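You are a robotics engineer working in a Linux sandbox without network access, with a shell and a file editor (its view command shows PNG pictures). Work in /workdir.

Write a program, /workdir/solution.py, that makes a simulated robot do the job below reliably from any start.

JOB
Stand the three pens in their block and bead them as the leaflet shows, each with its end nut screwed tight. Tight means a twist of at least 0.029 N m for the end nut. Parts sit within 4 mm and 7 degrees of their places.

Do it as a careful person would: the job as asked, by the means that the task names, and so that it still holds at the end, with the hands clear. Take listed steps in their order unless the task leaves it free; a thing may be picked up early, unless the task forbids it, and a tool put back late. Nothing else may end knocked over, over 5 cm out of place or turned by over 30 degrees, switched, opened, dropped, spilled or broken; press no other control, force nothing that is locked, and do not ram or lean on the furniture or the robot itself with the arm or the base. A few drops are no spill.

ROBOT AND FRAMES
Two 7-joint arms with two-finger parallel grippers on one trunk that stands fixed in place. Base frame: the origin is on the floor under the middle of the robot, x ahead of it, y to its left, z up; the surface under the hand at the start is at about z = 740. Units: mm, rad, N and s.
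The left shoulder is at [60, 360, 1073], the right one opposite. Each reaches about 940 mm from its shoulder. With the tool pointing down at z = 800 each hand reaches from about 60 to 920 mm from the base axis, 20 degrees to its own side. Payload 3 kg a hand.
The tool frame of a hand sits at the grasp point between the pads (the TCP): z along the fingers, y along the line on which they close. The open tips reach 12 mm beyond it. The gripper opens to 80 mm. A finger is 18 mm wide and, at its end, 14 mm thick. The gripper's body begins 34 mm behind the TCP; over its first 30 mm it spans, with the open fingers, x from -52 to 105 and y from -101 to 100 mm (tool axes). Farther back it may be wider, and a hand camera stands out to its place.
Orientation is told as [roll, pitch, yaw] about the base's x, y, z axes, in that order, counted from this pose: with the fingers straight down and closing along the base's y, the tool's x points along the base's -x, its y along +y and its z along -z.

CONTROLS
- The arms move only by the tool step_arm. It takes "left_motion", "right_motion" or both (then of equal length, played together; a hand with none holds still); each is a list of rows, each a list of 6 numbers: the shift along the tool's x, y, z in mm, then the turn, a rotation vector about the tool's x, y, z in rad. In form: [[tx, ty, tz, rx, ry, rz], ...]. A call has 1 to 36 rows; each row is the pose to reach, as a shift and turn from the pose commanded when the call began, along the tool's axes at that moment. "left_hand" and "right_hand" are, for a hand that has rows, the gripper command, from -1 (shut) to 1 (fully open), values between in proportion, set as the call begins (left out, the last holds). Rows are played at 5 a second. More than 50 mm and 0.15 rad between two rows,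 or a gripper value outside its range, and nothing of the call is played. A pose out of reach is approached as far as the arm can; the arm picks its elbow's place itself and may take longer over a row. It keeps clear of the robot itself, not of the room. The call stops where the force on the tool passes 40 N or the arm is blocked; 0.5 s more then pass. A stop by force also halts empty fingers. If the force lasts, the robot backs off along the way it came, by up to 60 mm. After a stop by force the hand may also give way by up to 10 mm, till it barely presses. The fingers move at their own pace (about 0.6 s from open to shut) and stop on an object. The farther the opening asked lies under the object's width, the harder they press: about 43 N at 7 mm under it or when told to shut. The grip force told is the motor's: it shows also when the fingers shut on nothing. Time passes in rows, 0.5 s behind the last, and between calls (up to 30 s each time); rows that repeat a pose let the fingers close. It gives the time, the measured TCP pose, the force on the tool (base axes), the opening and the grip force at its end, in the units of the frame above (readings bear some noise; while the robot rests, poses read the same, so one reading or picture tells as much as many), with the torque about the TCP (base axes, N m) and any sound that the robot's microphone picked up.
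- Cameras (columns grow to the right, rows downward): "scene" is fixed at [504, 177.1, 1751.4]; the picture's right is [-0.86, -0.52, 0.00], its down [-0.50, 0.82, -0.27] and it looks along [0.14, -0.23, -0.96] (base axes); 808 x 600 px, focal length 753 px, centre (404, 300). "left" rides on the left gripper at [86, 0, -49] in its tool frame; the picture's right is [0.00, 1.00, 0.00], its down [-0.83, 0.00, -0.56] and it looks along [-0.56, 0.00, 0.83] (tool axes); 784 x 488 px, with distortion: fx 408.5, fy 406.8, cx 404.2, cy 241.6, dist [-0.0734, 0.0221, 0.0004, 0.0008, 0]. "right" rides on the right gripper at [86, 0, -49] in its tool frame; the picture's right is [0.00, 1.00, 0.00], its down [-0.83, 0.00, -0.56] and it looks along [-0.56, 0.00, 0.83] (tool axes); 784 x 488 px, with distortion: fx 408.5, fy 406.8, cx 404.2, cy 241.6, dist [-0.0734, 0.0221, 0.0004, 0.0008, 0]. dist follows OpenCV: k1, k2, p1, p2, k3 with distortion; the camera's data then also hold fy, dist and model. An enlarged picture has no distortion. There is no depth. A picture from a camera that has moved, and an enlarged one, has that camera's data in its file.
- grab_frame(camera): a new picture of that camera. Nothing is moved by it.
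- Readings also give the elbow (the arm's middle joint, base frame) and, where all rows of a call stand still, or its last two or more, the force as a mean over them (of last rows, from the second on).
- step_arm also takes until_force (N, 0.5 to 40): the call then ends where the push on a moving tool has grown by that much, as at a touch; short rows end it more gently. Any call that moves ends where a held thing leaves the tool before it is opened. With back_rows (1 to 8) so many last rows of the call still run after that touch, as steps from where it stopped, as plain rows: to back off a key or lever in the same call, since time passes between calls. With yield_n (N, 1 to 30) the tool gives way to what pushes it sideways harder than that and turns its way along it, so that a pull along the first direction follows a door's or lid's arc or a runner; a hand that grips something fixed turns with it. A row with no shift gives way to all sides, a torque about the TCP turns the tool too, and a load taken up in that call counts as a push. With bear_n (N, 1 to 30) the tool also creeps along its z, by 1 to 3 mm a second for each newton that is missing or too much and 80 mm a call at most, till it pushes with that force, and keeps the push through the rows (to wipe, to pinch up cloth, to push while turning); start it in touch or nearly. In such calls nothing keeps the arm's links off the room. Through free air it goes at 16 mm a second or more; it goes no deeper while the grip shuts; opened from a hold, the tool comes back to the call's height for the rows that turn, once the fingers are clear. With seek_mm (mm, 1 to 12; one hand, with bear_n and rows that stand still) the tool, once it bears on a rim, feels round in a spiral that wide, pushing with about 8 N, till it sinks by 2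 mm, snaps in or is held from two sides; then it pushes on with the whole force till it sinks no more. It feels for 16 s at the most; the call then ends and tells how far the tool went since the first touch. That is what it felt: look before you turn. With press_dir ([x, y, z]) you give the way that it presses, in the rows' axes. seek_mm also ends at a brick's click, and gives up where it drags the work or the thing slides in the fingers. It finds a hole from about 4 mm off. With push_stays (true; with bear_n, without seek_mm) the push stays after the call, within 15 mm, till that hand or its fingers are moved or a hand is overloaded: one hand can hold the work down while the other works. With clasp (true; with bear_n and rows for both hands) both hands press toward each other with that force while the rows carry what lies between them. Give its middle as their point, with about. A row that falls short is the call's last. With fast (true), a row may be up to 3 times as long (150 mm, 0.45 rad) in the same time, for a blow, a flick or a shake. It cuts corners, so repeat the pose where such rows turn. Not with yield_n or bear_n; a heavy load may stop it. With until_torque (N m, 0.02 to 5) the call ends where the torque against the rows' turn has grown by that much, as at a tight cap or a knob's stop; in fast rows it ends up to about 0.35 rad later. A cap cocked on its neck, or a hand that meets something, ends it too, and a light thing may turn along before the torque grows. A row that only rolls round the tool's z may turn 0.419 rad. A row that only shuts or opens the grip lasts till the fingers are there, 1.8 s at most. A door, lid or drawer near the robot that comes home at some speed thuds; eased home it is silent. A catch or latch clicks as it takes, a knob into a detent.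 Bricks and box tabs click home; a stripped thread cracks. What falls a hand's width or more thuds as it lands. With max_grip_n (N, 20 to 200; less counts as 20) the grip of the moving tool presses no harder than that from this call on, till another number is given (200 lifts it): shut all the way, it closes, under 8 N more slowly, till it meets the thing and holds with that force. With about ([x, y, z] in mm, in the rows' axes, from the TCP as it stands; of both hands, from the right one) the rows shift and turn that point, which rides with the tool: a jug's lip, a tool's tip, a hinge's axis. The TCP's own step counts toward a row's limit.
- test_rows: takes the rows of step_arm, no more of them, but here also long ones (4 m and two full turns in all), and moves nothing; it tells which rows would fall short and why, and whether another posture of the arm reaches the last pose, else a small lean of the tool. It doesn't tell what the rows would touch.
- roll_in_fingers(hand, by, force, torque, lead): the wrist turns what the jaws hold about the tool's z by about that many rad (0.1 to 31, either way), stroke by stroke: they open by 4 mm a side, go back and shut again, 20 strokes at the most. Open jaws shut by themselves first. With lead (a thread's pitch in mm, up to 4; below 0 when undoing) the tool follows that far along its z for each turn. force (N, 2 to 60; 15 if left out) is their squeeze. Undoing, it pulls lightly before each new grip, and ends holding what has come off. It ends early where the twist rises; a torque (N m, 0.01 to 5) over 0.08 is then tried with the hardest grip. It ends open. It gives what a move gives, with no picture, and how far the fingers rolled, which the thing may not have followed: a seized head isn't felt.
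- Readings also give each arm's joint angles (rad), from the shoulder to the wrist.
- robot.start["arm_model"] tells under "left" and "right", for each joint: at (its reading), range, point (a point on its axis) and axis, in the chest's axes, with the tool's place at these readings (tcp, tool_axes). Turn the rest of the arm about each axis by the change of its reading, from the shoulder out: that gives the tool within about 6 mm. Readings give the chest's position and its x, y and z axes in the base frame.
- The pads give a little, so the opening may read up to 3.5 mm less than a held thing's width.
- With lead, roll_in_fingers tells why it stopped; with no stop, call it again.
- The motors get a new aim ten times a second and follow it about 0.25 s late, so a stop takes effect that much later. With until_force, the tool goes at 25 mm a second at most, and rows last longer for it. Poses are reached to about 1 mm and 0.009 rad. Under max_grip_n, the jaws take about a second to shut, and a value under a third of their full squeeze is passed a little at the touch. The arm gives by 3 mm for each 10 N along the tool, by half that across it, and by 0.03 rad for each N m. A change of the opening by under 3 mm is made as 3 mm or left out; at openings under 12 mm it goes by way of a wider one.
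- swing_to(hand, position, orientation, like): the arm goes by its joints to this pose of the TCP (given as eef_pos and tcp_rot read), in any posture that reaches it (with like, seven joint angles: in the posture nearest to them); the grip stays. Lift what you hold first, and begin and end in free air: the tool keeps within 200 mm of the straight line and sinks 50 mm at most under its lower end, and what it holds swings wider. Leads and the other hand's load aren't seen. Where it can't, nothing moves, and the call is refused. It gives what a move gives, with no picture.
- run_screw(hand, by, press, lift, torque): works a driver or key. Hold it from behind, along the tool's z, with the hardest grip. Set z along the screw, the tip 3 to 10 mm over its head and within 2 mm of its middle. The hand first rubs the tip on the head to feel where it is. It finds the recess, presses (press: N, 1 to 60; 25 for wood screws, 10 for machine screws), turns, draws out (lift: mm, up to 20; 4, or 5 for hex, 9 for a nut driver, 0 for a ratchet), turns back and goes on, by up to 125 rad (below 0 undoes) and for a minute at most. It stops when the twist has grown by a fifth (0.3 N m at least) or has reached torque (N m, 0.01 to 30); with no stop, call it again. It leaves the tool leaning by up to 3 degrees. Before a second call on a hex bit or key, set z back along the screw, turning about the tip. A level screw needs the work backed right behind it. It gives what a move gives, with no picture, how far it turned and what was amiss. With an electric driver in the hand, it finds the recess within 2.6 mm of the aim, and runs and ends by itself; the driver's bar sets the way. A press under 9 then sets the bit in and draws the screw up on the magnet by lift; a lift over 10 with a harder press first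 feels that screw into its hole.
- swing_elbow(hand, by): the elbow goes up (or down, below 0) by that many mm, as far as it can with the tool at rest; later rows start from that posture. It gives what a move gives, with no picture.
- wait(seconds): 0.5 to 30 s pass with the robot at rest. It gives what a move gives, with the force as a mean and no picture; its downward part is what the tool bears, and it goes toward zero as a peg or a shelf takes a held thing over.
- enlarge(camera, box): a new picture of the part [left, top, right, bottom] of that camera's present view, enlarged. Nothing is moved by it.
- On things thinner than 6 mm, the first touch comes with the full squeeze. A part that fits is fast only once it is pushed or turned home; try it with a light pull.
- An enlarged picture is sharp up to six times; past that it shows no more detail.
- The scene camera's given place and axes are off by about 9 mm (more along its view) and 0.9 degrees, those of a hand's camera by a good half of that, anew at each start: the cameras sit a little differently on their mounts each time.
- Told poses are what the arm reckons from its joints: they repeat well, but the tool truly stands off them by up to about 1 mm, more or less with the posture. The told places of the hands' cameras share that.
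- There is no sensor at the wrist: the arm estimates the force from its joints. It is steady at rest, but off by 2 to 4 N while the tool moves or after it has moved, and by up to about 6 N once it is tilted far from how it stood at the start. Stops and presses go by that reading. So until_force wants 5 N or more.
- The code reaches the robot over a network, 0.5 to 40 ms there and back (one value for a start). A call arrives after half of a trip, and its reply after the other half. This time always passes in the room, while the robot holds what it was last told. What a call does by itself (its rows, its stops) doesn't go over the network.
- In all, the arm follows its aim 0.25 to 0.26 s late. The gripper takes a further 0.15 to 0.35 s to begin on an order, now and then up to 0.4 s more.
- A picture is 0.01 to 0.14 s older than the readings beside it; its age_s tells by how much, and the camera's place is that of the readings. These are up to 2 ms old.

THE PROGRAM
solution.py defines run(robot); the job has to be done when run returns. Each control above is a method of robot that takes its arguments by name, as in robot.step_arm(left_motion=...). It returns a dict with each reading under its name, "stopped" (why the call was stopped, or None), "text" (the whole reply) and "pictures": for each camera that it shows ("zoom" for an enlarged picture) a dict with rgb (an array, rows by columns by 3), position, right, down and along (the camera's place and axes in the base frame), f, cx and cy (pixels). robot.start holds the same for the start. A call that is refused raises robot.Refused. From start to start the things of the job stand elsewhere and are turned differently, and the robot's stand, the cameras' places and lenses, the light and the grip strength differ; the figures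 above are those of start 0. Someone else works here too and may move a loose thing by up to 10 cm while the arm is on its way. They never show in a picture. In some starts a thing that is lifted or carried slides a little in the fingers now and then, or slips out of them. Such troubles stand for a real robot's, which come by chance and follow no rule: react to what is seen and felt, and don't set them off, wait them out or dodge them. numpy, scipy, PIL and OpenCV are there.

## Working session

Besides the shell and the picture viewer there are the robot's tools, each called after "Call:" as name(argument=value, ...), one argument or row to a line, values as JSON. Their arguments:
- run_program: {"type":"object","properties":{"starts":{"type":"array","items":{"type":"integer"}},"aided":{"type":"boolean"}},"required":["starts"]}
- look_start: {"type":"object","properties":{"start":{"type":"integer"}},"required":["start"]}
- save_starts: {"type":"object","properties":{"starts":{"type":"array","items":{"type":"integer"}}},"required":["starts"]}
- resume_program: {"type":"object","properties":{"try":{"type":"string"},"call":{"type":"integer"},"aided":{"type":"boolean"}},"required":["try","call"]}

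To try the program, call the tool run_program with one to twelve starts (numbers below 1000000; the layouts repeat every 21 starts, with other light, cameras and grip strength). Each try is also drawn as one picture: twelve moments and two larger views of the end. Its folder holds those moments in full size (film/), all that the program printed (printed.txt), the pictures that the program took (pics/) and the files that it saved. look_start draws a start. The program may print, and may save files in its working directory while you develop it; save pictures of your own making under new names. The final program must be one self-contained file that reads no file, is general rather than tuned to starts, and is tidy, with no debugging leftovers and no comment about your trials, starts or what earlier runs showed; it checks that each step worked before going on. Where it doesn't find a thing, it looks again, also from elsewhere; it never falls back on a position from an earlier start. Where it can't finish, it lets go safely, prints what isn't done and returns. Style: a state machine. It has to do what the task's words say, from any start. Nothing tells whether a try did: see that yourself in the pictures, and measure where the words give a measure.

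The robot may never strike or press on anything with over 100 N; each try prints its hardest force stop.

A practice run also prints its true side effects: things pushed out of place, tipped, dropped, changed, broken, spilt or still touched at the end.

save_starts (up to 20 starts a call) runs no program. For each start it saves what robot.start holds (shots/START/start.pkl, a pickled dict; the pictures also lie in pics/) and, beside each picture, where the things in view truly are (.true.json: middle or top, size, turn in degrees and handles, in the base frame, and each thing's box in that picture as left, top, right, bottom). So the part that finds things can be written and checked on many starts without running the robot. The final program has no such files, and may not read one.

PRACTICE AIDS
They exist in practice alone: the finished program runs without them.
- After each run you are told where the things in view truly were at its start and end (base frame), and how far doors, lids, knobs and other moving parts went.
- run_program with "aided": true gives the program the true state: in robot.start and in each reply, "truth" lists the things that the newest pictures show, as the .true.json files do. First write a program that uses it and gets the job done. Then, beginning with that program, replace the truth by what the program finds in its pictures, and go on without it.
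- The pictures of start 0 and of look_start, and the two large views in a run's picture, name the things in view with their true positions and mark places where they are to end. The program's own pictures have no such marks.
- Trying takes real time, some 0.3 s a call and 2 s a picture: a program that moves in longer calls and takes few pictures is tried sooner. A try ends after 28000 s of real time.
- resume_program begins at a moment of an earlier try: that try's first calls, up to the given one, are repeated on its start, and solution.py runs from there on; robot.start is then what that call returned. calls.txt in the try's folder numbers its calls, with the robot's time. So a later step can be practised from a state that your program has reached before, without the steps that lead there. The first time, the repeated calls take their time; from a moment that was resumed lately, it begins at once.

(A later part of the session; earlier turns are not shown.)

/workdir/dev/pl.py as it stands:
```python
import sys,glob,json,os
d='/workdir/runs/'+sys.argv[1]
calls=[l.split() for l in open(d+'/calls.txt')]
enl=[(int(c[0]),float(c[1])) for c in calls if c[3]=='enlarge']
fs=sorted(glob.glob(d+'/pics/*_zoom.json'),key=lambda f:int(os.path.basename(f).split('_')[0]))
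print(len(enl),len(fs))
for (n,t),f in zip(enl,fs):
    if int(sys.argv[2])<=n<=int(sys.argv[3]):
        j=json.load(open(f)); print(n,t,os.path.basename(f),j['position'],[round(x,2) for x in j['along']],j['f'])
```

Call:
run_program(
  starts=[172,173,174,175,176,177,178,179,180,181,182,183],
  aided=false,
)

```text
start 172: the program ran to its end; ended at 2453 s after 1829 calls; force stops 0; side effects: none; picture: runs/063_start172/film.png
truly, at the start (base frame, mm): pen block middle [643.0, 369.0, 763.0], turned -82.0 degrees; pink pen middle [823.0, 385.0, 759.0], turned -83.0 degrees; white round bead middle [638.0, -197.0, 750.0], turned -100.0 degrees; red diamond bead middle [650.0, 112.0, 750.0], turned -90.0 degrees; yellow round bead middle [887.0, 111.0, 750.0], turned 42.0 degrees; teal pen middle [830.0, 334.0, 759.0], turned -83.0 degrees; blue barrel bead middle [738.0, -227.0, 758.0], turned -177.0 degrees; white diamond bead middle [842.0, 30.0, 750.0], turned 64.0 degrees; green round bead middle [709.0, 137.0, 750.0], turned -116.0 degrees; black pen middle [817.0, 434.0, 759.0], turned -83.0 degrees; orange round bead middle [762.0, -283.0, 750.0], turned 116.0 degrees; purple barrel bead middle [716.0, 88.0, 750.0], turned -100.0 degrees; pink diamond bead middle [730.0, -169.0, 758.0], turned -90.0 degrees; end nut middle [780.0, -169.0, 756.0], turned -90.0 degrees; end nut middle [786.0, -104.0, 754.0], turned -109.0 degrees; end nut middle [834.0, -203.0, 754.0], turned -77.0 degrees
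truly, at the end (base frame, mm): pen block middle [649.0, -46.0, 763.0], turned -89.0 degrees; pink pen middle [647.0, 23.0, 822.0], turned -99.0 degrees; red diamond bead middle [646.0, 22.0, 860.0], turned -56.0 degrees; yellow round bead middle [646.0, 22.0, 880.0], turned 4.0 degrees; teal pen middle [650.0, -47.0, 822.0], turned -78.0 degrees; blue barrel bead middle [650.0, -47.0, 840.0], turned -118.0 degrees; white diamond bead middle [651.0, -47.0, 860.0], turned 44.0 degrees; green round bead middle [651.0, -47.0, 880.0], turned -60.0 degrees; black pen middle [651.0, -116.0, 822.0], turned -145.0 degrees; orange round bead middle [651.0, -115.0, 840.0], turned 95.0 degrees; purple barrel bead middle [651.0, -115.0, 860.0], turned -34.0 degrees; pink diamond bead middle [651.0, -115.0, 880.0], turned 159.0 degrees; end nut middle [652.0, -48.0, 898.0], turned -74.0 degrees; end nut middle [647.0, 22.0, 898.0], turned -171.0 degrees; end nut middle [652.0, -114.0, 898.0], turned -60.0 degrees; handle ring middle [790.0, -680.0, 790.0], turned -70.0 degrees
Setback in insert: the left arm was stopped in its swing: stopped (left hand): the held thing left the tool; the commanded pose is now the measured one
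The black pen stands.
The teal pen stands.
The pink pen stands.
The white round bead is on the pink pen.
The blue barrel bead is on the teal pen.
The orange round bead is on the black pen.
The red diamond bead is on the pink pen.
Setback in fetch: the white diamond bead is not where it was
Setback in choose: there is no way to take hold of the next thing
Setback in choose: there is no way to take hold of the next thing
Setback in choose: there is no way to take hold of the next thing
Setback in choose: there is no way to take hold of the next thing
Setback in choose: there is no way to take hold of the next thing
Setback in choose: there is no way to take hold of the next thing
Setback in choose: there is no way to take hold of the next thing
Setback in choose: there is no way to take hold of the next thing
Setback in choose: there is no way to take hold of the next thing
Setback in choose: there is no way to take hold of the next thing
Setback in choose: there is no way to take hold of the next thing
Setback in choose: there is no way to take hold of the next thing
The white diamond bead is on the teal pen.
The purple barrel bead is on the black pen.
The yellow round bead is on the pink pen.
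The green round bead is on the teal pen.
The pink diamond bead is on the black pen.
The steel nut is on the pink pen.
The steel nut is on the teal pen.
The steel nut is on the black pen.
The nut on the black pen is tight.
The nut on the teal pen is tight.
The nut on the pink pen is tight.
The three pens are beaded and their nuts are tight.

start 173: the program ran to its end; ended at 1351 s after 975 calls; force stops 0; side effects: none; picture: runs/063_start173/film.png
truly, at the start (base frame, mm): pen block middle [723.0, -41.0, 763.0], turned 176.0 degrees; pink pen middle [692.0, 288.0, 759.0], turned -101.0 degrees; white round bead middle [589.0, -339.0, 750.0], turned 76.0 degrees; red diamond bead middle [843.0, 65.0, 750.0], turned 0.0 degrees; yellow round bead middle [596.0, 89.0, 750.0], turned 91.0 degrees; teal pen middle [682.0, 238.0, 759.0], turned -101.0 degrees; blue barrel bead middle [753.0, -395.0, 750.0], turned 32.0 degrees; white diamond bead middle [799.0, 100.0, 750.0], turned -137.0 degrees; green round bead middle [727.0, 157.0, 750.0], turned 131.0 degrees; black pen middle [701.0, 337.0, 759.0], turned -101.0 degrees; orange round bead middle [846.0, -366.0, 750.0], turned 128.0 degrees; purple barrel bead middle [650.0, -113.0, 750.0], turned 30.0 degrees; pink diamond bead middle [588.0, -137.0, 750.0], turned -72.0 degrees; end nut middle [730.0, -269.0, 756.0], turned -90.0 degrees; end nut middle [753.0, -209.0, 754.0], turned -3.0 degrees; end nut middle [780.0, -317.0, 756.0], turned -90.0 degrees
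truly, at the end (base frame, mm): pen block middle [647.0, 51.0, 763.0], turned 97.0 degrees; pink pen middle [658.0, -18.0, 822.0], turned -94.0 degrees; white round bead middle [658.0, -18.0, 840.0], turned 101.0 degrees; red diamond bead middle [659.0, -19.0, 860.0], turned 158.0 degrees; yellow round bead middle [659.0, -18.0, 880.0], turned 55.0 degrees; teal pen middle [649.0, 51.0, 822.0], turned -70.0 degrees; blue barrel bead middle [649.0, 50.0, 840.0], turned 75.0 degrees; white diamond bead middle [650.0, 51.0, 860.0], turned -127.0 degrees; green round bead middle [651.0, 51.0, 880.0], turned -114.0 degrees; black pen middle [640.0, 119.0, 822.0], turned -94.0 degrees; orange round bead middle [640.0, 119.0, 840.0], turned 163.0 degrees; purple barrel bead middle [640.0, 119.0, 860.0], turned -8.0 degrees; pink diamond bead middle [641.0, 118.0, 880.0], turned -66.0 degrees; end nut middle [651.0, 51.0, 898.0], turned -61.0 degrees; end nut middle [659.0, -18.0, 898.0], turned -99.0 degrees; end nut middle [641.0, 118.0, 898.0], turned -46.0 degrees
The pink pen stands.
The teal pen stands.
The black pen stands.
The white round bead is on the pink pen.
The blue barrel bead is on the teal pen.
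The orange round bead is on the black pen.
The red diamond bead is on the pink pen.
The white diamond bead is on the teal pen.
The purple barrel bead is on the black pen.
The yellow round bead is on the pink pen.
The green round bead is on the teal pen.
The pink diamond bead is on the black pen.
The steel nut is on the pink pen.
The steel nut is on the teal pen.
The steel nut is on the black pen.
The nut on the pink pen is tight.
The nut on the teal pen is tight.
The nut on the black pen is tight.
The three pens are beaded and their nuts are tight.

start 174: the program ran to its end; ended at 1396 s after 1002 calls; force stops 0; side effects: none; picture: runs/063_start174/film.png
truly, at the start (base frame, mm): pen block middle [772.0, 139.0, 763.0], turned -169.0 degrees; pink pen middle [664.0, 311.0, 759.0], turned -84.0 degrees; white round bead middle [680.0, -267.0, 758.0], turned -90.0 degrees; red diamond bead middle [610.0, 129.0, 750.0], turned 34.0 degrees; yellow round bead middle [650.0, -59.0, 750.0], turned 149.0 degrees; teal pen middle [669.0, 260.0, 759.0], turned -84.0 degrees; blue barrel bead middle [680.0, -398.0, 750.0], turned 47.0 degrees; white diamond bead middle [853.0, 24.0, 750.0], turned 46.0 degrees; green round bead middle [765.0, 43.0, 750.0], turned 157.0 degrees; black pen middle [658.0, 361.0, 759.0], turned -84.0 degrees; orange round bead middle [897.0, -266.0, 750.0], turned 19.0 degrees; purple barrel bead middle [735.0, -102.0, 758.0], turned 178.0 degrees; pink diamond bead middle [593.0, -213.0, 750.0], turned 69.0 degrees; end nut middle [730.0, -219.0, 756.0], turned -90.0 degrees; end nut middle [730.0, -171.0, 756.0], turned -90.0 degrees; end nut middle [780.0, -267.0, 756.0], turned -90.0 degrees
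truly, at the end (base frame, mm): pen block middle [650.0, 26.0, 763.0], turned -82.0 degrees; pink pen middle [640.0, 94.0, 822.0], turned -93.0 degrees; white round bead middle [640.0, 94.0, 840.0], turned -50.0 degrees; red diamond bead middle [639.0, 94.0, 860.0], turned -65.0 degrees; yellow round bead middle [639.0, 93.0, 880.0], turned 174.0 degrees; teal pen middle [651.0, 25.0, 822.0], turned -90.0 degrees; blue barrel bead middle [651.0, 24.0, 840.0], turned 98.0 degrees; white diamond bead middle [651.0, 23.0, 860.0], turned 35.0 degrees; green round bead middle [651.0, 23.0, 880.0], turned 74.0 degrees; black pen middle [659.0, -43.0, 822.0], turned -93.0 degrees; orange round bead middle [659.0, -43.0, 840.0], turned 4.0 degrees; purple barrel bead middle [659.0, -43.0, 860.0], turned 101.0 degrees; pink diamond bead middle [658.0, -42.0, 880.0], turned 84.0 degrees; end nut middle [651.0, 23.0, 898.0], turned -69.0 degrees; end nut middle [638.0, 93.0, 898.0], turned -125.0 degrees; end nut middle [659.0, -43.0, 898.0], turned -56.0 degrees
The black pen stands.
The teal pen stands.
The pink pen stands.
The white round bead is on the pink pen.
The blue barrel bead is on the teal pen.
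The orange round bead is on the black pen.
The red diamond bead is on the pink pen.
The white diamond bead is on the teal pen.
The purple barrel bead is on the black pen.
The yellow round bead is on the pink pen.
The green round bead is on the teal pen.
The pink diamond bead is on the black pen.
The steel nut is on the pink pen.
The steel nut is on the teal pen.
The steel nut is on the black pen.
The nut on the black pen is tight.
The nut on the teal pen is tight.
The nut on the pink pen is tight.
The three pens are beaded and their nuts are tight.

start 175: the program ran to its end; ended at 1662 s after 1258 calls; force stops 0; side effects: none; picture: runs/063_start175/film.png
truly, at the start (base frame, mm): pen block middle [764.0, 199.0, 763.0], turned -58.0 degrees; pink pen middle [768.0, 419.0, 759.0], turned -89.0 degrees; white round bead middle [599.0, -138.0, 750.0], turned -55.0 degrees; red diamond bead middle [604.0, -13.0, 750.0], turned -70.0 degrees; yellow round bead middle [597.0, 51.0, 750.0], turned -63.0 degrees; teal pen middle [769.0, 368.0, 759.0], turned -89.0 degrees; blue barrel bead middle [816.0, -273.0, 750.0], turned 15.0 degrees; white diamond bead middle [622.0, 158.0, 750.0], turned -107.0 degrees; green round bead middle [613.0, 205.0, 750.0], turned 173.0 degrees; black pen middle [768.0, 469.0, 759.0], turned -89.0 degrees; orange round bead middle [658.0, -258.0, 750.0], turned 137.0 degrees; purple barrel bead middle [576.0, 120.0, 750.0], turned 124.0 degrees; pink diamond bead middle [652.0, -121.0, 758.0], turned 63.0 degrees; end nut middle [725.0, -137.0, 756.0], turned -97.0 degrees; end nut middle [717.0, -45.0, 754.0], turned -10.0 degrees; end nut middle [769.0, -190.0, 756.0], turned -97.0 degrees
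truly, at the end (base frame, mm): pen block middle [612.0, 37.0, 763.0], turned -90.0 degrees; pink pen middle [614.0, 107.0, 822.0], turned -101.0 degrees; white round bead middle [614.0, 106.0, 840.0], turned -88.0 degrees; red diamond bead middle [615.0, 106.0, 860.0], turned -42.0 degrees; yellow round bead middle [616.0, 106.0, 880.0], turned 138.0 degrees; teal pen middle [614.0, 36.0, 822.0], turned -102.0 degrees; blue barrel bead middle [614.0, 36.0, 840.0], turned 48.0 degrees; white diamond bead middle [615.0, 35.0, 860.0], turned -21.0 degrees; green round bead middle [616.0, 35.0, 880.0], turned -138.0 degrees; black pen middle [613.0, -34.0, 822.0], turned -103.0 degrees; orange round bead middle [614.0, -34.0, 840.0], turned 148.0 degrees; purple barrel bead middle [614.0, -34.0, 860.0], turned -50.0 degrees; pink diamond bead middle [615.0, -34.0, 880.0], turned -29.0 degrees; end nut middle [617.0, 35.0, 898.0], turned -62.0 degrees; end nut middle [617.0, 106.0, 898.0], turned -67.0 degrees; end nut middle [616.0, -35.0, 898.0], turned -73.0 degrees
Setback in fetch: the white diamond bead is not where it was
The black pen stands.
The teal pen stands.
The pink pen stands.
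The white round bead is on the pink pen.
The blue barrel bead is on the teal pen.
The orange round bead is on the black pen.
The red diamond bead is on the pink pen.
Setback in thread: the left arm did not get to [654.  55. 935.]: stopped in row 6 (left hand): the held thing left the tool; the commanded pose is now the measured one
The white diamond bead is on the teal pen.
The purple barrel bead is on the black pen.
The yellow round bead is on the pink pen.
Setback in thread: the green round bead does not go onto the rod
The green round bead is on the teal pen.
The pink diamond bead is on the black pen.
The steel nut is on the pink pen.
The steel nut is on the teal pen.
The steel nut is on the black pen.
The nut on the black pen is tight.
The nut on the teal pen is tight.
The nut on the pink pen is tight.
The three pens are beaded and their nuts are tight.

start 176: the program ran to its end; ended at 877 s after 717 calls; force stops 0; side effects: none; picture: runs/063_start176/film.png
truly, at the start (base frame, mm): pen block middle [604.0, 134.0, 763.0], turned -87.0 degrees; pink pen middle [723.0, 443.0, 759.0], turned -97.0 degrees; white round bead middle [704.0, -245.0, 750.0], turned 24.0 degrees; red diamond bead middle [775.0, 85.0, 750.0], turned 83.0 degrees; yellow round bead middle [788.0, 143.0, 750.0], turned 9.0 degrees; teal pen middle [717.0, 392.0, 759.0], turned -97.0 degrees; blue barrel bead middle [724.0, -231.0, 750.0], turned -117.0 degrees; white diamond bead middle [739.0, -36.0, 758.0], turned 17.0 degrees; green round bead middle [770.0, 333.0, 750.0], turned -127.0 degrees; black pen middle [728.0, 492.0, 759.0], turned -97.0 degrees; orange round bead middle [649.0, -232.0, 750.0], turned 95.0 degrees; purple barrel bead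 middle [705.0, 178.0, 750.0], turned 51.0 degrees; pink diamond bead middle [689.0, -125.0, 758.0], turned 0.0 degrees; end nut middle [730.0, -119.0, 756.0], turned -90.0 degrees; end nut middle [730.0, -71.0, 756.0], turned -90.0 degrees; end nut middle [795.0, -168.0, 754.0], turned -121.0 degrees
truly, at the end (base frame, mm): pen block middle [626.0, 24.0, 766.0], turned -96.0 degrees; pink pen middle [626.0, 94.0, 824.0], turned -106.0 degrees; white round bead middle [706.0, -249.0, 750.0], turned 16.0 degrees; red diamond bead middle [775.0, 85.0, 750.0], turned 83.0 degrees; yellow round bead middle [788.0, 143.0, 750.0], turned 9.0 degrees; teal pen middle [619.0, 24.0, 824.0], turned -83.0 degrees; blue barrel bead middle [724.0, -231.0, 750.0], turned -117.0 degrees; white diamond bead middle [740.0, -37.0, 758.0], turned 17.0 degrees; green round bead middle [770.0, 333.0, 750.0], turned -127.0 degrees; black pen middle [610.0, -45.0, 824.0], turned -108.0 degrees; orange round bead middle [649.0, -232.0, 750.0], turned 95.0 degrees; purple barrel bead middle [705.0, 178.0, 750.0], turned 51.0 degrees; pink diamond bead middle [690.0, -126.0, 758.0], turned -1.0 degrees; end nut middle [731.0, -120.0, 756.0], turned -90.0 degrees; end nut middle [731.0, -72.0, 756.0], turned -90.0 degrees; end nut middle [786.0, -237.0, 748.0], turned -88.0 degrees
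The black pen stands.
The teal pen stands.
The pink pen stands.
Setback in thread: the rod of the pink pen is not where it was
Not found: the pink pen
Not found: the teal pen
Not found: the pink pen
Not found: the pink pen
Not found: the pink pen
Not found: the pink pen
Not found: the pink pen
Not found: the pink pen
Not done: the pink pen does not stand; the teal pen does not stand; the black pen lacks its orange round bead, purple barrel bead, pink diamond bead, steel nut

start 177: the program ran to its end; ended at 1422 s after 1063 calls; force stops 0; side effects: none; picture: runs/063_start177/film.png
truly, at the start (base frame, mm): pen block middle [757.0, 74.0, 763.0], turned -87.0 degrees; pink pen middle [682.0, 346.0, 759.0], turned -92.0 degrees; white round bead middle [728.0, -334.0, 750.0], turned 53.0 degrees; red diamond bead middle [689.0, -55.0, 750.0], turned 179.0 degrees; yellow round bead middle [675.0, 138.0, 750.0], turned 169.0 degrees; teal pen middle [679.0, 295.0, 759.0], turned -92.0 degrees; blue barrel bead middle [780.0, -350.0, 750.0], turned -86.0 degrees; white diamond bead middle [638.0, -64.0, 750.0], turned -47.0 degrees; green round bead middle [849.0, 98.0, 750.0], turned -74.0 degrees; black pen middle [684.0, 396.0, 759.0], turned -92.0 degrees; orange round bead middle [791.0, -195.0, 750.0], turned 142.0 degrees; purple barrel bead middle [584.0, 51.0, 750.0], turned -169.0 degrees; pink diamond bead middle [603.0, -269.0, 758.0], turned -27.0 degrees; end nut middle [665.0, -251.0, 756.0], turned -82.0 degrees; end nut middle [592.0, -160.0, 754.0], turned -135.0 degrees; end nut middle [736.0, -293.0, 754.0], turned -97.0 degrees
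truly, at the end (base frame, mm): pen block middle [673.0, 37.0, 763.0], turned -81.0 degrees; pink pen middle [662.0, 105.0, 822.0], turned -94.0 degrees; white round bead middle [662.0, 105.0, 840.0], turned 157.0 degrees; red diamond bead middle [662.0, 104.0, 860.0], turned 121.0 degrees; yellow round bead middle [662.0, 104.0, 880.0], turned -124.0 degrees; teal pen middle [673.0, 36.0, 822.0], turned -75.0 degrees; blue barrel bead middle [674.0, 35.0, 840.0], turned -60.0 degrees; white diamond bead middle [674.0, 35.0, 860.0], turned -31.0 degrees; green round bead middle [674.0, 34.0, 880.0], turned 104.0 degrees; black pen middle [682.0, -32.0, 822.0], turned -92.0 degrees; orange round bead middle [681.0, -32.0, 840.0], turned 155.0 degrees; purple barrel bead middle [681.0, -33.0, 860.0], turned 169.0 degrees; pink diamond bead middle [681.0, -32.0, 880.0], turned -65.0 degrees; end nut middle [675.0, 34.0, 898.0], turned -67.0 degrees; end nut middle [662.0, 104.0, 898.0], turned -17.0 degrees; end nut middle [681.0, -32.0, 898.0], turned -43.0 degrees
The black pen stands.
The teal pen stands.
The pink pen stands.
The white round bead is on the pink pen.
The blue barrel bead is on the teal pen.
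The orange round bead is on the black pen.
The red diamond bead is on the pink pen.
The white diamond bead is on the teal pen.
The purple barrel bead is on the black pen.
The yellow round bead is on the pink pen.
The green round bead is on the teal pen.
The pink diamond bead is on the black pen.
The steel nut is on the pink pen.
The steel nut is on the teal pen.
The steel nut is on the black pen.
The nut on the black pen is tight.
The nut on the teal pen is tight.
The nut on the pink pen is tight.
The three pens are beaded and their nuts are tight.

start 178: the program ran to its end; ended at 1389 s after 1024 calls; force stops 0; side effects: none; picture: runs/063_start178/film.png
truly, at the start (base frame, mm): pen block middle [703.0, 149.0, 763.0], turned -1.0 degrees; pink pen middle [721.0, 377.0, 759.0], turned -81.0 degrees; white round bead middle [608.0, -182.0, 750.0], turned -77.0 degrees; red diamond bead middle [598.0, 61.0, 750.0], turned 144.0 degrees; yellow round bead middle [694.0, 75.0, 750.0], turned -117.0 degrees; teal pen middle [730.0, 327.0, 759.0], turned -80.0 degrees; blue barrel bead middle [817.0, -204.0, 758.0], turned -86.0 degrees; white diamond bead middle [716.0, -21.0, 758.0], turned 35.0 degrees; green round bead middle [742.0, 250.0, 750.0], turned 14.0 degrees; black pen middle [713.0, 427.0, 759.0], turned -81.0 degrees; orange round bead middle [736.0, -308.0, 750.0], turned 74.0 degrees; purple barrel bead middle [815.0, 46.0, 750.0], turned -117.0 degrees; pink diamond bead middle [621.0, -102.0, 750.0], turned -77.0 degrees; end nut middle [742.0, -136.0, 756.0], turned -89.0 degrees; end nut middle [740.0, -88.0, 756.0], turned -89.0 degrees; end nut middle [843.0, -177.0, 747.0], turned 85.0 degrees
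truly, at the end (base frame, mm): pen block middle [613.0, 49.0, 763.0], turned -81.0 degrees; pink pen middle [602.0, 117.0, 822.0], turned -91.0 degrees; white round bead middle [602.0, 116.0, 840.0], turned -46.0 degrees; red diamond bead middle [602.0, 115.0, 860.0], turned -2.0 degrees; yellow round bead middle [603.0, 115.0, 880.0], turned 23.0 degrees; teal pen middle [614.0, 47.0, 822.0], turned -72.0 degrees; blue barrel bead middle [614.0, 47.0, 840.0], turned -49.0 degrees; white diamond bead middle [614.0, 47.0, 860.0], turned -107.0 degrees; green round bead middle [614.0, 46.0, 880.0], turned 3.0 degrees; black pen middle [623.0, -19.0, 822.0], turned -92.0 degrees; orange round bead middle [623.0, -19.0, 840.0], turned 107.0 degrees; purple barrel bead middle [623.0, -19.0, 860.0], turned -93.0 degrees; pink diamond bead middle [623.0, -18.0, 880.0], turned -122.0 degrees; end nut middle [615.0, 46.0, 898.0], turned -82.0 degrees; end nut middle [603.0, 115.0, 898.0], turned -91.0 degrees; end nut middle [622.0, -19.0, 898.0], turned 67.0 degrees
The black pen stands.
The teal pen stands.
The pink pen stands.
The white round bead is on the pink pen.
The blue barrel bead is on the teal pen.
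The orange round bead is on the black pen.
The red diamond bead is on the pink pen.
The white diamond bead is on the teal pen.
The purple barrel bead is on the black pen.
The yellow round bead is on the pink pen.
The green round bead is on the teal pen.
The pink diamond bead is on the black pen.
The steel nut is on the pink pen.
The steel nut is on the teal pen.
The steel nut is on the black pen.
The nut on the black pen is tight.
The nut on the teal pen is tight.
The nut on the pink pen is tight.
The three pens are beaded and their nuts are tight.

start 179: the program ran to its end; ended at 1248 s after 905 calls; force stops 0; side effects: none; picture: runs/063_start179/film.png
truly, at the start (base frame, mm): pen block middle [640.0, 16.0, 763.0], turned -112.0 degrees; pink pen middle [831.0, 250.0, 759.0], turned -120.0 degrees; white round bead middle [664.0, -304.0, 750.0], turned -23.0 degrees; red diamond bead middle [746.0, -19.0, 750.0], turned -65.0 degrees; yellow round bead middle [756.0, 83.0, 750.0], turned -108.0 degrees; teal pen middle [805.0, 206.0, 759.0], turned -120.0 degrees; blue barrel bead middle [638.0, -419.0, 750.0], turned 54.0 degrees; white diamond bead middle [860.0, -95.0, 750.0], turned 121.0 degrees; green round bead middle [805.0, -36.0, 750.0], turned -97.0 degrees; black pen middle [856.0, 293.0, 759.0], turned -120.0 degrees; orange round bead middle [616.0, -334.0, 750.0], turned -42.0 degrees; purple barrel bead middle [740.0, -151.0, 758.0], turned 38.0 degrees; pink diamond bead middle [747.0, -269.0, 758.0], turned -96.0 degrees; end nut middle [797.0, -274.0, 756.0], turned -96.0 degrees; end nut middle [802.0, -227.0, 756.0], turned -96.0 degrees; end nut middle [842.0, -327.0, 756.0], turned -96.0 degrees
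truly, at the end (base frame, mm): pen block middle [649.0, 27.0, 763.0], turned -82.0 degrees; pink pen middle [640.0, 96.0, 822.0], turned -93.0 degrees; white round bead middle [640.0, 96.0, 840.0], turned 12.0 degrees; red diamond bead middle [641.0, 95.0, 860.0], turned -180.0 degrees; yellow round bead middle [641.0, 95.0, 880.0], turned -120.0 degrees; teal pen middle [651.0, 28.0, 822.0], turned -71.0 degrees; blue barrel bead middle [652.0, 29.0, 840.0], turned 88.0 degrees; white diamond bead middle [652.0, 29.0, 860.0], turned 58.0 degrees; green round bead middle [653.0, 29.0, 880.0], turned 163.0 degrees; black pen middle [660.0, -43.0, 822.0], turned -92.0 degrees; orange round bead middle [660.0, -43.0, 840.0], turned -16.0 degrees; purple barrel bead middle [661.0, -43.0, 860.0], turned -27.0 degrees; pink diamond bead middle [661.0, -44.0, 880.0], turned -84.0 degrees; end nut middle [654.0, 29.0, 898.0], turned -55.0 degrees; end nut middle [641.0, 95.0, 898.0], turned -87.0 degrees; end nut middle [661.0, -44.0, 898.0], turned -64.0 degrees
The black pen stands.
The teal pen stands.
The pink pen stands.
The white round bead is on the pink pen.
The blue barrel bead is on the teal pen.
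The orange round bead is on the black pen.
The red diamond bead is on the pink pen.
The white diamond bead is on the teal pen.
The purple barrel bead is on the black pen.
The yellow round bead is on the pink pen.
The green round bead is on the teal pen.
The pink diamond bead is on the black pen.
The steel nut is on the pink pen.
The steel nut is on the teal pen.
The steel nut is on the black pen.
The nut on the black pen is tight.
The nut on the teal pen is tight.
The nut on the pink pen is tight.
The three pens are beaded and their nuts are tight.

start 180: the program ran to its end; ended at 1807 s after 1443 calls; force stops 0; side effects: none; picture: runs/063_start180/film.png
truly, at the start (base frame, mm): pen block middle [705.0, 110.0, 763.0], turned 120.0 degrees; pink pen middle [759.0, 333.0, 759.0], turned -105.0 degrees; white round bead middle [628.0, -113.0, 750.0], turned 173.0 degrees; red diamond bead middle [817.0, 205.0, 750.0], turned 51.0 degrees; yellow round bead middle [791.0, -46.0, 750.0], turned -95.0 degrees; teal pen middle [745.0, 283.0, 759.0], turned -105.0 degrees; blue barrel bead middle [811.0, -339.0, 750.0], turned -60.0 degrees; white diamond bead middle [592.0, -36.0, 750.0], turned -102.0 degrees; green round bead middle [808.0, -161.0, 758.0], turned -71.0 degrees; black pen middle [772.0, 381.0, 759.0], turned -105.0 degrees; orange round bead middle [624.0, -288.0, 750.0], turned -66.0 degrees; purple barrel bead middle [590.0, 36.0, 750.0], turned 161.0 degrees; pink diamond bead middle [689.0, -221.0, 758.0], turned -91.0 degrees; end nut middle [739.0, -222.0, 756.0], turned -91.0 degrees; end nut middle [741.0, -174.0, 756.0], turned -91.0 degrees; end nut middle [761.0, -269.0, 754.0], turned 34.0 degrees
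truly, at the end (base frame, mm): pen block middle [672.0, 36.0, 763.0], turned 98.0 degrees; pink pen middle [682.0, -34.0, 822.0], turned -94.0 degrees; white round bead middle [683.0, -34.0, 840.0], turned 154.0 degrees; red diamond bead middle [682.0, -35.0, 860.0], turned 27.0 degrees; yellow round bead middle [683.0, -35.0, 880.0], turned -100.0 degrees; teal pen middle [672.0, 35.0, 822.0], turned -97.0 degrees; blue barrel bead middle [672.0, 34.0, 840.0], turned -35.0 degrees; white diamond bead middle [672.0, 34.0, 860.0], turned -96.0 degrees; green round bead middle [672.0, 33.0, 880.0], turned -38.0 degrees; black pen middle [663.0, 104.0, 822.0], turned -94.0 degrees; orange round bead middle [664.0, 103.0, 840.0], turned -38.0 degrees; purple barrel bead middle [664.0, 103.0, 860.0], turned 140.0 degrees; pink diamond bead middle [664.0, 103.0, 880.0], turned -83.0 degrees; end nut middle [672.0, 33.0, 898.0], turned -70.0 degrees; end nut middle [683.0, -34.0, 898.0], turned -103.0 degrees; end nut middle [664.0, 102.0, 898.0], turned -69.0 degrees
The pink pen stands.
The teal pen stands.
The black pen stands.
Setback in thread: the white round bead does not go onto the rod
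The white round bead is on the pink pen.
The blue barrel bead is on the teal pen.
Setback in thread: the orange round bead does not go onto the rod
The orange round bead is on the black pen.
The red diamond bead is on the pink pen.
Setback in fetch: the white diamond bead is not where it was
The white diamond bead is on the teal pen.
The purple barrel bead is on the black pen.
The yellow round bead is on the pink pen.
Setback in thread: the green round bead does not go onto the rod
The green round bead is on the teal pen.
The pink diamond bead is on the black pen.
The steel nut is on the pink pen.
The steel nut is on the teal pen.
Setback in thread: the right arm did not get to [694.  73. 935.]: stopped in row 7 (right hand): the held thing left the tool; the commanded pose is now the measured one
The steel nut is on the black pen.
The nut on the pink pen is tight.
The nut on the teal pen is tight.
The nut on the black pen is tight.
The three pens are beaded and their nuts are tight.

start 181: the program ran to its end; ended at 1894 s after 1402 calls; force stops 0; side effects: none; picture: runs/063_start181/film.png
truly, at the start (base frame, mm): pen block middle [752.0, -101.0, 763.0], turned 7.0 degrees; pink pen middle [713.0, 132.0, 759.0], turned -108.0 degrees; white round bead middle [778.0, -462.0, 750.0], turned 108.0 degrees; red diamond bead middle [827.0, 0.0, 750.0], turned 162.0 degrees; yellow round bead middle [594.0, -167.0, 750.0], turned 98.0 degrees; teal pen middle [697.0, 84.0, 759.0], turned -108.0 degrees; blue barrel bead middle [575.0, -348.0, 750.0], turned -149.0 degrees; white diamond bead middle [663.0, -15.0, 750.0], turned 26.0 degrees; green round bead middle [873.0, -147.0, 750.0], turned -41.0 degrees; black pen middle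 [728.0, 180.0, 759.0], turned -108.0 degrees; orange round bead middle [647.0, -400.0, 750.0], turned -51.0 degrees; purple barrel bead middle [577.0, -110.0, 750.0], turned -130.0 degrees; pink diamond bead middle [729.0, -314.0, 758.0], turned -72.0 degrees; end nut middle [792.0, -306.0, 756.0], turned -95.0 degrees; end nut middle [797.0, -258.0, 756.0], turned -95.0 degrees; end nut middle [838.0, -358.0, 756.0], turned -95.0 degrees
truly, at the end (base frame, mm): pen block middle [634.0, -112.0, 763.0], turned -80.0 degrees; pink pen middle [623.0, -43.0, 822.0], turned -69.0 degrees; white round bead middle [623.0, -43.0, 840.0], turned 155.0 degrees; red diamond bead middle [624.0, -43.0, 860.0], turned -166.0 degrees; yellow round bead middle [624.0, -43.0, 880.0], turned 70.0 degrees; teal pen middle [634.0, -111.0, 822.0], turned -70.0 degrees; blue barrel bead middle [634.0, -110.0, 840.0], turned -98.0 degrees; white diamond bead middle [634.0, -110.0, 860.0], turned 37.0 degrees; green round bead middle [634.0, -110.0, 880.0], turned -105.0 degrees; black pen middle [646.0, -181.0, 822.0], turned -93.0 degrees; orange round bead middle [645.0, -181.0, 840.0], turned -34.0 degrees; purple barrel bead middle [645.0, -181.0, 860.0], turned -127.0 degrees; pink diamond bead middle [645.0, -181.0, 880.0], turned -119.0 degrees; end nut middle [625.0, -43.0, 898.0], turned 70.0 degrees; end nut middle [645.0, -181.0, 898.0], turned -96.0 degrees; end nut middle [634.0, -110.0, 898.0], turned -73.0 degrees
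The black pen stands.
The teal pen stands.
The pink pen stands.
The white round bead is on the pink pen.
The blue barrel bead is on the teal pen.
The orange round bead is on the black pen.
The red diamond bead is on the pink pen.
The white diamond bead is on the teal pen.
The purple barrel bead is on the black pen.
The yellow round bead is on the pink pen.
The green round bead is on the teal pen.
The pink diamond bead is on the black pen.
Setback in thread: the right arm did not get to [689. -73. 935.]: stopped in row 8 (right hand): the held thing left the tool; the commanded pose is now the measured one
Not found: the steel nut
The steel nut is on the pink pen.
The steel nut is on the teal pen.
The steel nut is on the black pen.
The nut on the black pen is tight.
The nut on the teal pen is tight.
The nut on the pink pen is tight.
The three pens are beaded and their nuts are tight.

start 182: the program ran to its end; ended at 1356 s after 961 calls; force stops 0; side effects: none; picture: runs/063_start182/film.png
truly, at the start (base frame, mm): pen block middle [741.0, 1.0, 763.0], turned 3.0 degrees; pink pen middle [811.0, 259.0, 759.0], turned -66.0 degrees; white round bead middle [715.0, -366.0, 750.0], turned -31.0 degrees; red diamond bead middle [687.0, -68.0, 750.0], turned 140.0 degrees; yellow round bead middle [637.0, -101.0, 750.0], turned 151.0 degrees; teal pen middle [832.0, 212.0, 759.0], turned -66.0 degrees; blue barrel bead middle [793.0, -286.0, 749.0], turned -174.0 degrees; white diamond bead middle [689.0, -132.0, 750.0], turned 170.0 degrees; green round bead middle [808.0, 80.0, 750.0], turned -87.0 degrees; black pen middle [791.0, 304.0, 759.0], turned -66.0 degrees; orange round bead middle [795.0, -336.0, 750.0], turned -57.0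 degrees; purple barrel bead middle [737.0, -149.0, 758.0], turned -108.0 degrees; pink diamond bead middle [762.0, -198.0, 758.0], turned -82.0 degrees; end nut middle [811.0, -191.0, 756.0], turned -82.0 degrees; end nut middle [805.0, -143.0, 756.0], turned -82.0 degrees; end nut middle [867.0, -232.0, 756.0], turned -82.0 degrees
truly, at the end (base frame, mm): pen block middle [659.0, 49.0, 763.0], turned -83.0 degrees; pink pen middle [652.0, 119.0, 822.0], turned -71.0 degrees; white round bead middle [652.0, 119.0, 840.0], turned 4.0 degrees; red diamond bead middle [653.0, 119.0, 860.0], turned 101.0 degrees; yellow round bead middle [653.0, 119.0, 880.0], turned 175.0 degrees; teal pen middle [658.0, 50.0, 822.0], turned -72.0 degrees; blue barrel bead middle [657.0, 50.0, 840.0], turned -90.0 degrees; white diamond bead middle [657.0, 51.0, 860.0], turned 101.0 degrees; green round bead middle [656.0, 51.0, 880.0], turned 158.0 degrees; black pen middle [669.0, -22.0, 822.0], turned -95.0 degrees; orange round bead middle [669.0, -22.0, 840.0], turned -32.0 degrees; purple barrel bead middle [670.0, -23.0, 860.0], turned -68.0 degrees; pink diamond bead middle [670.0, -24.0, 880.0], turned -71.0 degrees; end nut middle [655.0, 51.0, 898.0], turned -63.0 degrees; end nut middle [653.0, 119.0, 898.0], turned -92.0 degrees; end nut middle [670.0, -24.0, 898.0], turned -70.0 degrees
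The black pen stands.
The teal pen stands.
The pink pen stands.
The white round bead is on the pink pen.
The blue barrel bead is on the teal pen.
The orange round bead is on the black pen.
The red diamond bead is on the pink pen.
The white diamond bead is on the teal pen.
The purple barrel bead is on the black pen.
The yellow round bead is on the pink pen.
The green round bead is on the teal pen.
The pink diamond bead is on the black pen.
The steel nut is on the pink pen.
The steel nut is on the teal pen.
The steel nut is on the black pen.
The nut on the black pen is tight.
The nut on the teal pen is tight.
The nut on the pink pen is tight.
The three pens are beaded and their nuts are tight.

start 183: the program ran to its end; ended at 2129 s after 1625 calls; force stops 0; side effects: none; picture: runs/063_start183/film.png
truly, at the start (base frame, mm): pen block middle [766.0, 177.0, 763.0], turned -2.0 degrees; pink pen middle [733.0, 356.0, 759.0], turned -94.0 degrees; white round bead middle [705.0, -211.0, 758.0], turned -77.0 degrees; red diamond bead middle [612.0, -13.0, 750.0], turned -128.0 degrees; yellow round bead middle [589.0, -120.0, 750.0], turned 29.0 degrees; teal pen middle [729.0, 304.0, 759.0], turned -94.0 degrees; blue barrel bead middle [617.0, -290.0, 750.0], turned 174.0 degrees; white diamond bead middle [813.0, 54.0, 750.0], turned 157.0 degrees; green round bead middle [685.0, 49.0, 750.0], turned 174.0 degrees; black pen middle [737.0, 405.0, 759.0], turned -94.0 degrees; orange round bead middle [724.0, -359.0, 750.0], turned 165.0 degrees; purple barrel bead middle [609.0, 148.0, 750.0], turned -34.0 degrees; pink diamond bead middle [621.0, -199.0, 750.0], turned -64.0 degrees; end nut middle [743.0, -218.0, 756.0], turned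 -90.0 degrees; end nut middle [750.0, -163.0, 754.0], turned -139.0 degrees; end nut middle [794.0, -265.0, 756.0], turned -90.0 degrees
truly, at the end (base frame, mm): pen block middle [686.0, 37.0, 763.0], turned -81.0 degrees; pink pen middle [677.0, 105.0, 822.0], turned -94.0 degrees; white round bead middle [677.0, 105.0, 840.0], turned -56.0 degrees; red diamond bead middle [677.0, 105.0, 860.0], turned -106.0 degrees; yellow round bead middle [678.0, 105.0, 880.0], turned 39.0 degrees; teal pen middle [688.0, 37.0, 822.0], turned -93.0 degrees; blue barrel bead middle [688.0, 37.0, 840.0], turned -155.0 degrees; white diamond bead middle [689.0, 38.0, 860.0], turned 178.0 degrees; green round bead middle [689.0, 38.0, 880.0], turned 98.0 degrees; black pen middle [698.0, -33.0, 822.0], turned -93.0 degrees; orange round bead middle [698.0, -33.0, 840.0], turned -170.0 degrees; purple barrel bead middle [699.0, -32.0, 860.0], turned -33.0 degrees; pink diamond bead middle [699.0, -33.0, 880.0], turned -56.0 degrees; end nut middle [700.0, -32.0, 898.0], turned -145.0 degrees; end nut middle [678.0, 105.0, 898.0], turned 134.0 degrees; end nut middle [690.0, 37.0, 898.0], turned -58.0 degrees
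Setback in insert: the left arm did not get to [720. 463. 808.]: stopped in row 4 (left hand): the held thing left the tool; the commanded pose is now the measured one
The black pen stands.
Setback in fetch: the teal pen is not where it was
The pink pen stands.
Setback in insert: the teal pen does not stand in its hole
The teal pen stands.
The white round bead is on the pink pen.
The blue barrel bead is on the teal pen.
Setback in thread: the orange round bead does not go onto the rod
Setback in thread: the orange round bead does not go onto the rod
The orange round bead is on the black pen.
The red diamond bead is on the pink pen.
The white diamond bead is on the teal pen.
The purple barrel bead is on the black pen.
The yellow round bead is on the pink pen.
The green round bead is on the teal pen.
The pink diamond bead is on the black pen.
The steel nut is on the pink pen.
The steel nut is on the teal pen.
Setback in thread: the right arm did not get to [ 735. -163.  807.]: stopped in row 3 (right hand): the held thing left the tool; the commanded pose is now the measured one
Setback in lift: the steel nut does not sit well in the fingers
The steel nut is on the black pen.
The nut on the black pen is tight.
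The nut on the teal pen is tight.
The nut on the pink pen is tight.
The three pens are beaded and their nuts are tight.
```

```bash
cd /workdir; cp solution.py dev/solution_063.py; cp -r src dev/src_063; python3 dev/pl.py 063_start176 150 420 | awk '{print $1,$2,$3,$4,$5,$6,$7,$8,$9,$10}' | sed 's/_zoom.json//' | tail -62; ls runs/063_start176/film
```

```text
195 195        
151 183.8 177 [525.3, -121.8, 975.7] [0.53, 0.19, -0.83] 2391.2
155 188.2 182 [585.3, -318.6, 975.3] [0.56, 0.1, -0.83] 2427.4
157 189.7 184 [563.6, -201.4, 975.9] [0.55, 0.11, -0.83] 2402.9
161 193.6 188 [511.7, -321.9, 976.1] [0.55, 0.12, -0.82] 2430.0
163 194.9 190 [486.3, -204.9, 975.3] [0.55, 0.12, -0.83] 2422.1
167 200.3 195 [562.4, -333.4, 975.6] [0.55, 0.1, -0.83] 2430.0
169 201.8 197 [540.2, -214.4, 975.2] [0.55, 0.1, -0.83] 2402.9
173 206.5 201 [617.3, -186.0, 976.4] [0.52, 0.22, -0.83] 2401.4
175 208.0 204 [569.5, -75.2, 975.1] [0.52, 0.22, -0.83] 2402.9
179 212.2 208 [611.3, -226.7, 975.5] [0.53, 0.18, -0.83] 2398.8
181 213.7 210 [569.1, -113.8, 975.8] [0.53, 0.19, -0.83] 2420.7
185 217.8 214 [665.1, -265.6, 975.5] [0.55, 0.13, -0.83] 2398.8
187 219.3 217 [635.4, -149.0, 976.0] [0.54, 0.14, -0.83] 2391.2
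192 226.3 222 [709.9, -175.6, 864.3] [0.56, 0.06, -0.83] 1300.9
194 227.3 224 [708.6, -177.3, 840.5] [0.56, 0.06, -0.83] 381.8
198 231.3 229 [708.6, -175.8, 809.8] [0.56, 0.05, -0.82] 1154.4
200 233.7 231 [709.0, -176.1, 839.6] [0.56, 0.05, -0.82] 381.8
201 233.7 232 [709.0, -176.1, 839.6] [0.56, 0.05, -0.82] 1161.6
212 252.1 244 [644.1, -323.3, 969.6] [0.56, 0.09, -0.83] 2398.8
214 253.7 246 [624.9, -203.6, 970.5] [0.56, 0.09, -0.83] 2419.0
220 263.9 253 [843.2, -321.9, 819.6] [-0.49, 0.7, -0.52] 1084.7
226 269.9 259 [843.5, -322.6, 764.6] [-0.49, 0.7, -0.52] 1107.7
228 271.1 262 [844.0, -323.0, 794.6] [-0.49, 0.7, -0.52] 1116.6
240 296.9 276 [645.5, -316.0, 974.0] [0.56, 0.09, -0.83] 2417.4
242 298.4 278 [624.1, -199.0, 975.4] [0.56, 0.1, -0.82] 2391.2
249 308.8 286 [601.0, 220.3, 974.1] [0.03, -0.56, -0.83] 389.3
265 330.8 303 [455.0, -10.5, 1002.6] [0.56, -0.08, -0.82] 758.5
267 332.1 305 [472.7, 107.9, 1002.4] [0.56, -0.08, -0.82] 755.5
272 343.1 311 [804.8, 482.7, 845.3] [-0.71, 0.09, -0.69] 381.8
278 348.9 317 [806.8, 482.8, 790.5] [-0.72, 0.09, -0.69] 692.6
280 350.2 319 [806.6, 483.1, 820.5] [-0.72, 0.09, -0.69] 705.4
297 369.6 337 [564.5, -37.2, 958.9] [0.68, -0.09, -0.73] 381.8
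298 369.6 338 [564.4, -37.4, 958.9] [0.68, -0.09, -0.73] 705.4
305 375.4 345 [588.9, -42.4, 958.2] [0.69, -0.08, -0.72] 705.4
311 380.2 352 [588.3, -42.0, 960.2] [0.69, -0.08, -0.72] 721.5
316 384.2 357 [593.1, -42.3, 959.8] [0.68, -0.08, -0.73] 721.5
329 401.0 371 [513.9, 11.7, 946.1] [0.69, -0.08, -0.72] 381.8
331 402.3 373 [502.3, -78.2, 946.8] [0.69, -0.08, -0.72] 381.8
336 412.1 378 [794.4, 382.9, 846.2] [-0.71, 0.08, -0.7] 381.8
342 417.9 384 [794.8, 382.6, 790.0] [-0.71, 0.09, -0.7] 689.6
344 419.4 386 [794.2, 382.6, 820.1] [-0.71, 0.09, -0.7] 697.3
358 435.6 401 [568.6, 29.6, 963.0] [0.68, -0.07, -0.73] 381.8
359 435.7 402 [568.6, 29.7, 962.9] [0.68, -0.07, -0.73] 697.3
371 453.5 415 [521.2, 79.9, 950.3] [0.7, -0.07, -0.72] 381.8
373 454.8 417 [511.3, -10.7, 949.5] [0.7, -0.07, -0.71] 381.8
378 464.4 422 [800.1, 433.5, 845.8] [-0.71, 0.09, -0.7] 381.8
385 471.2 429 [801.3, 433.6, 791.2] [-0.71, 0.08, -0.7] 687.7
387 472.4 431 [801.3, 434.0, 821.9] [-0.71, 0.08, -0.7] 705.4
402 490.3 447 [575.1, 99.2, 963.6] [0.69, -0.07, -0.72] 381.8
403 490.4 448 [575.2, 99.2, 963.6] [0.69, -0.07, -0.72] 705.4
415 505.8 461 [531.9, 150.5, 950.2] [0.7, -0.08, -0.71] 381.8
417 507.1 463 [522.3, 60.7, 950.5] [0.7, -0.08, -0.71] 381.8
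00_0s.png
01_36s.png
02_73s.png
03_110s.png
04_157s.png
05_219s.png
06_271s.png
07_380s.png
08_529s.png
09_654s.png
10_766s.png
11_877s.png
```

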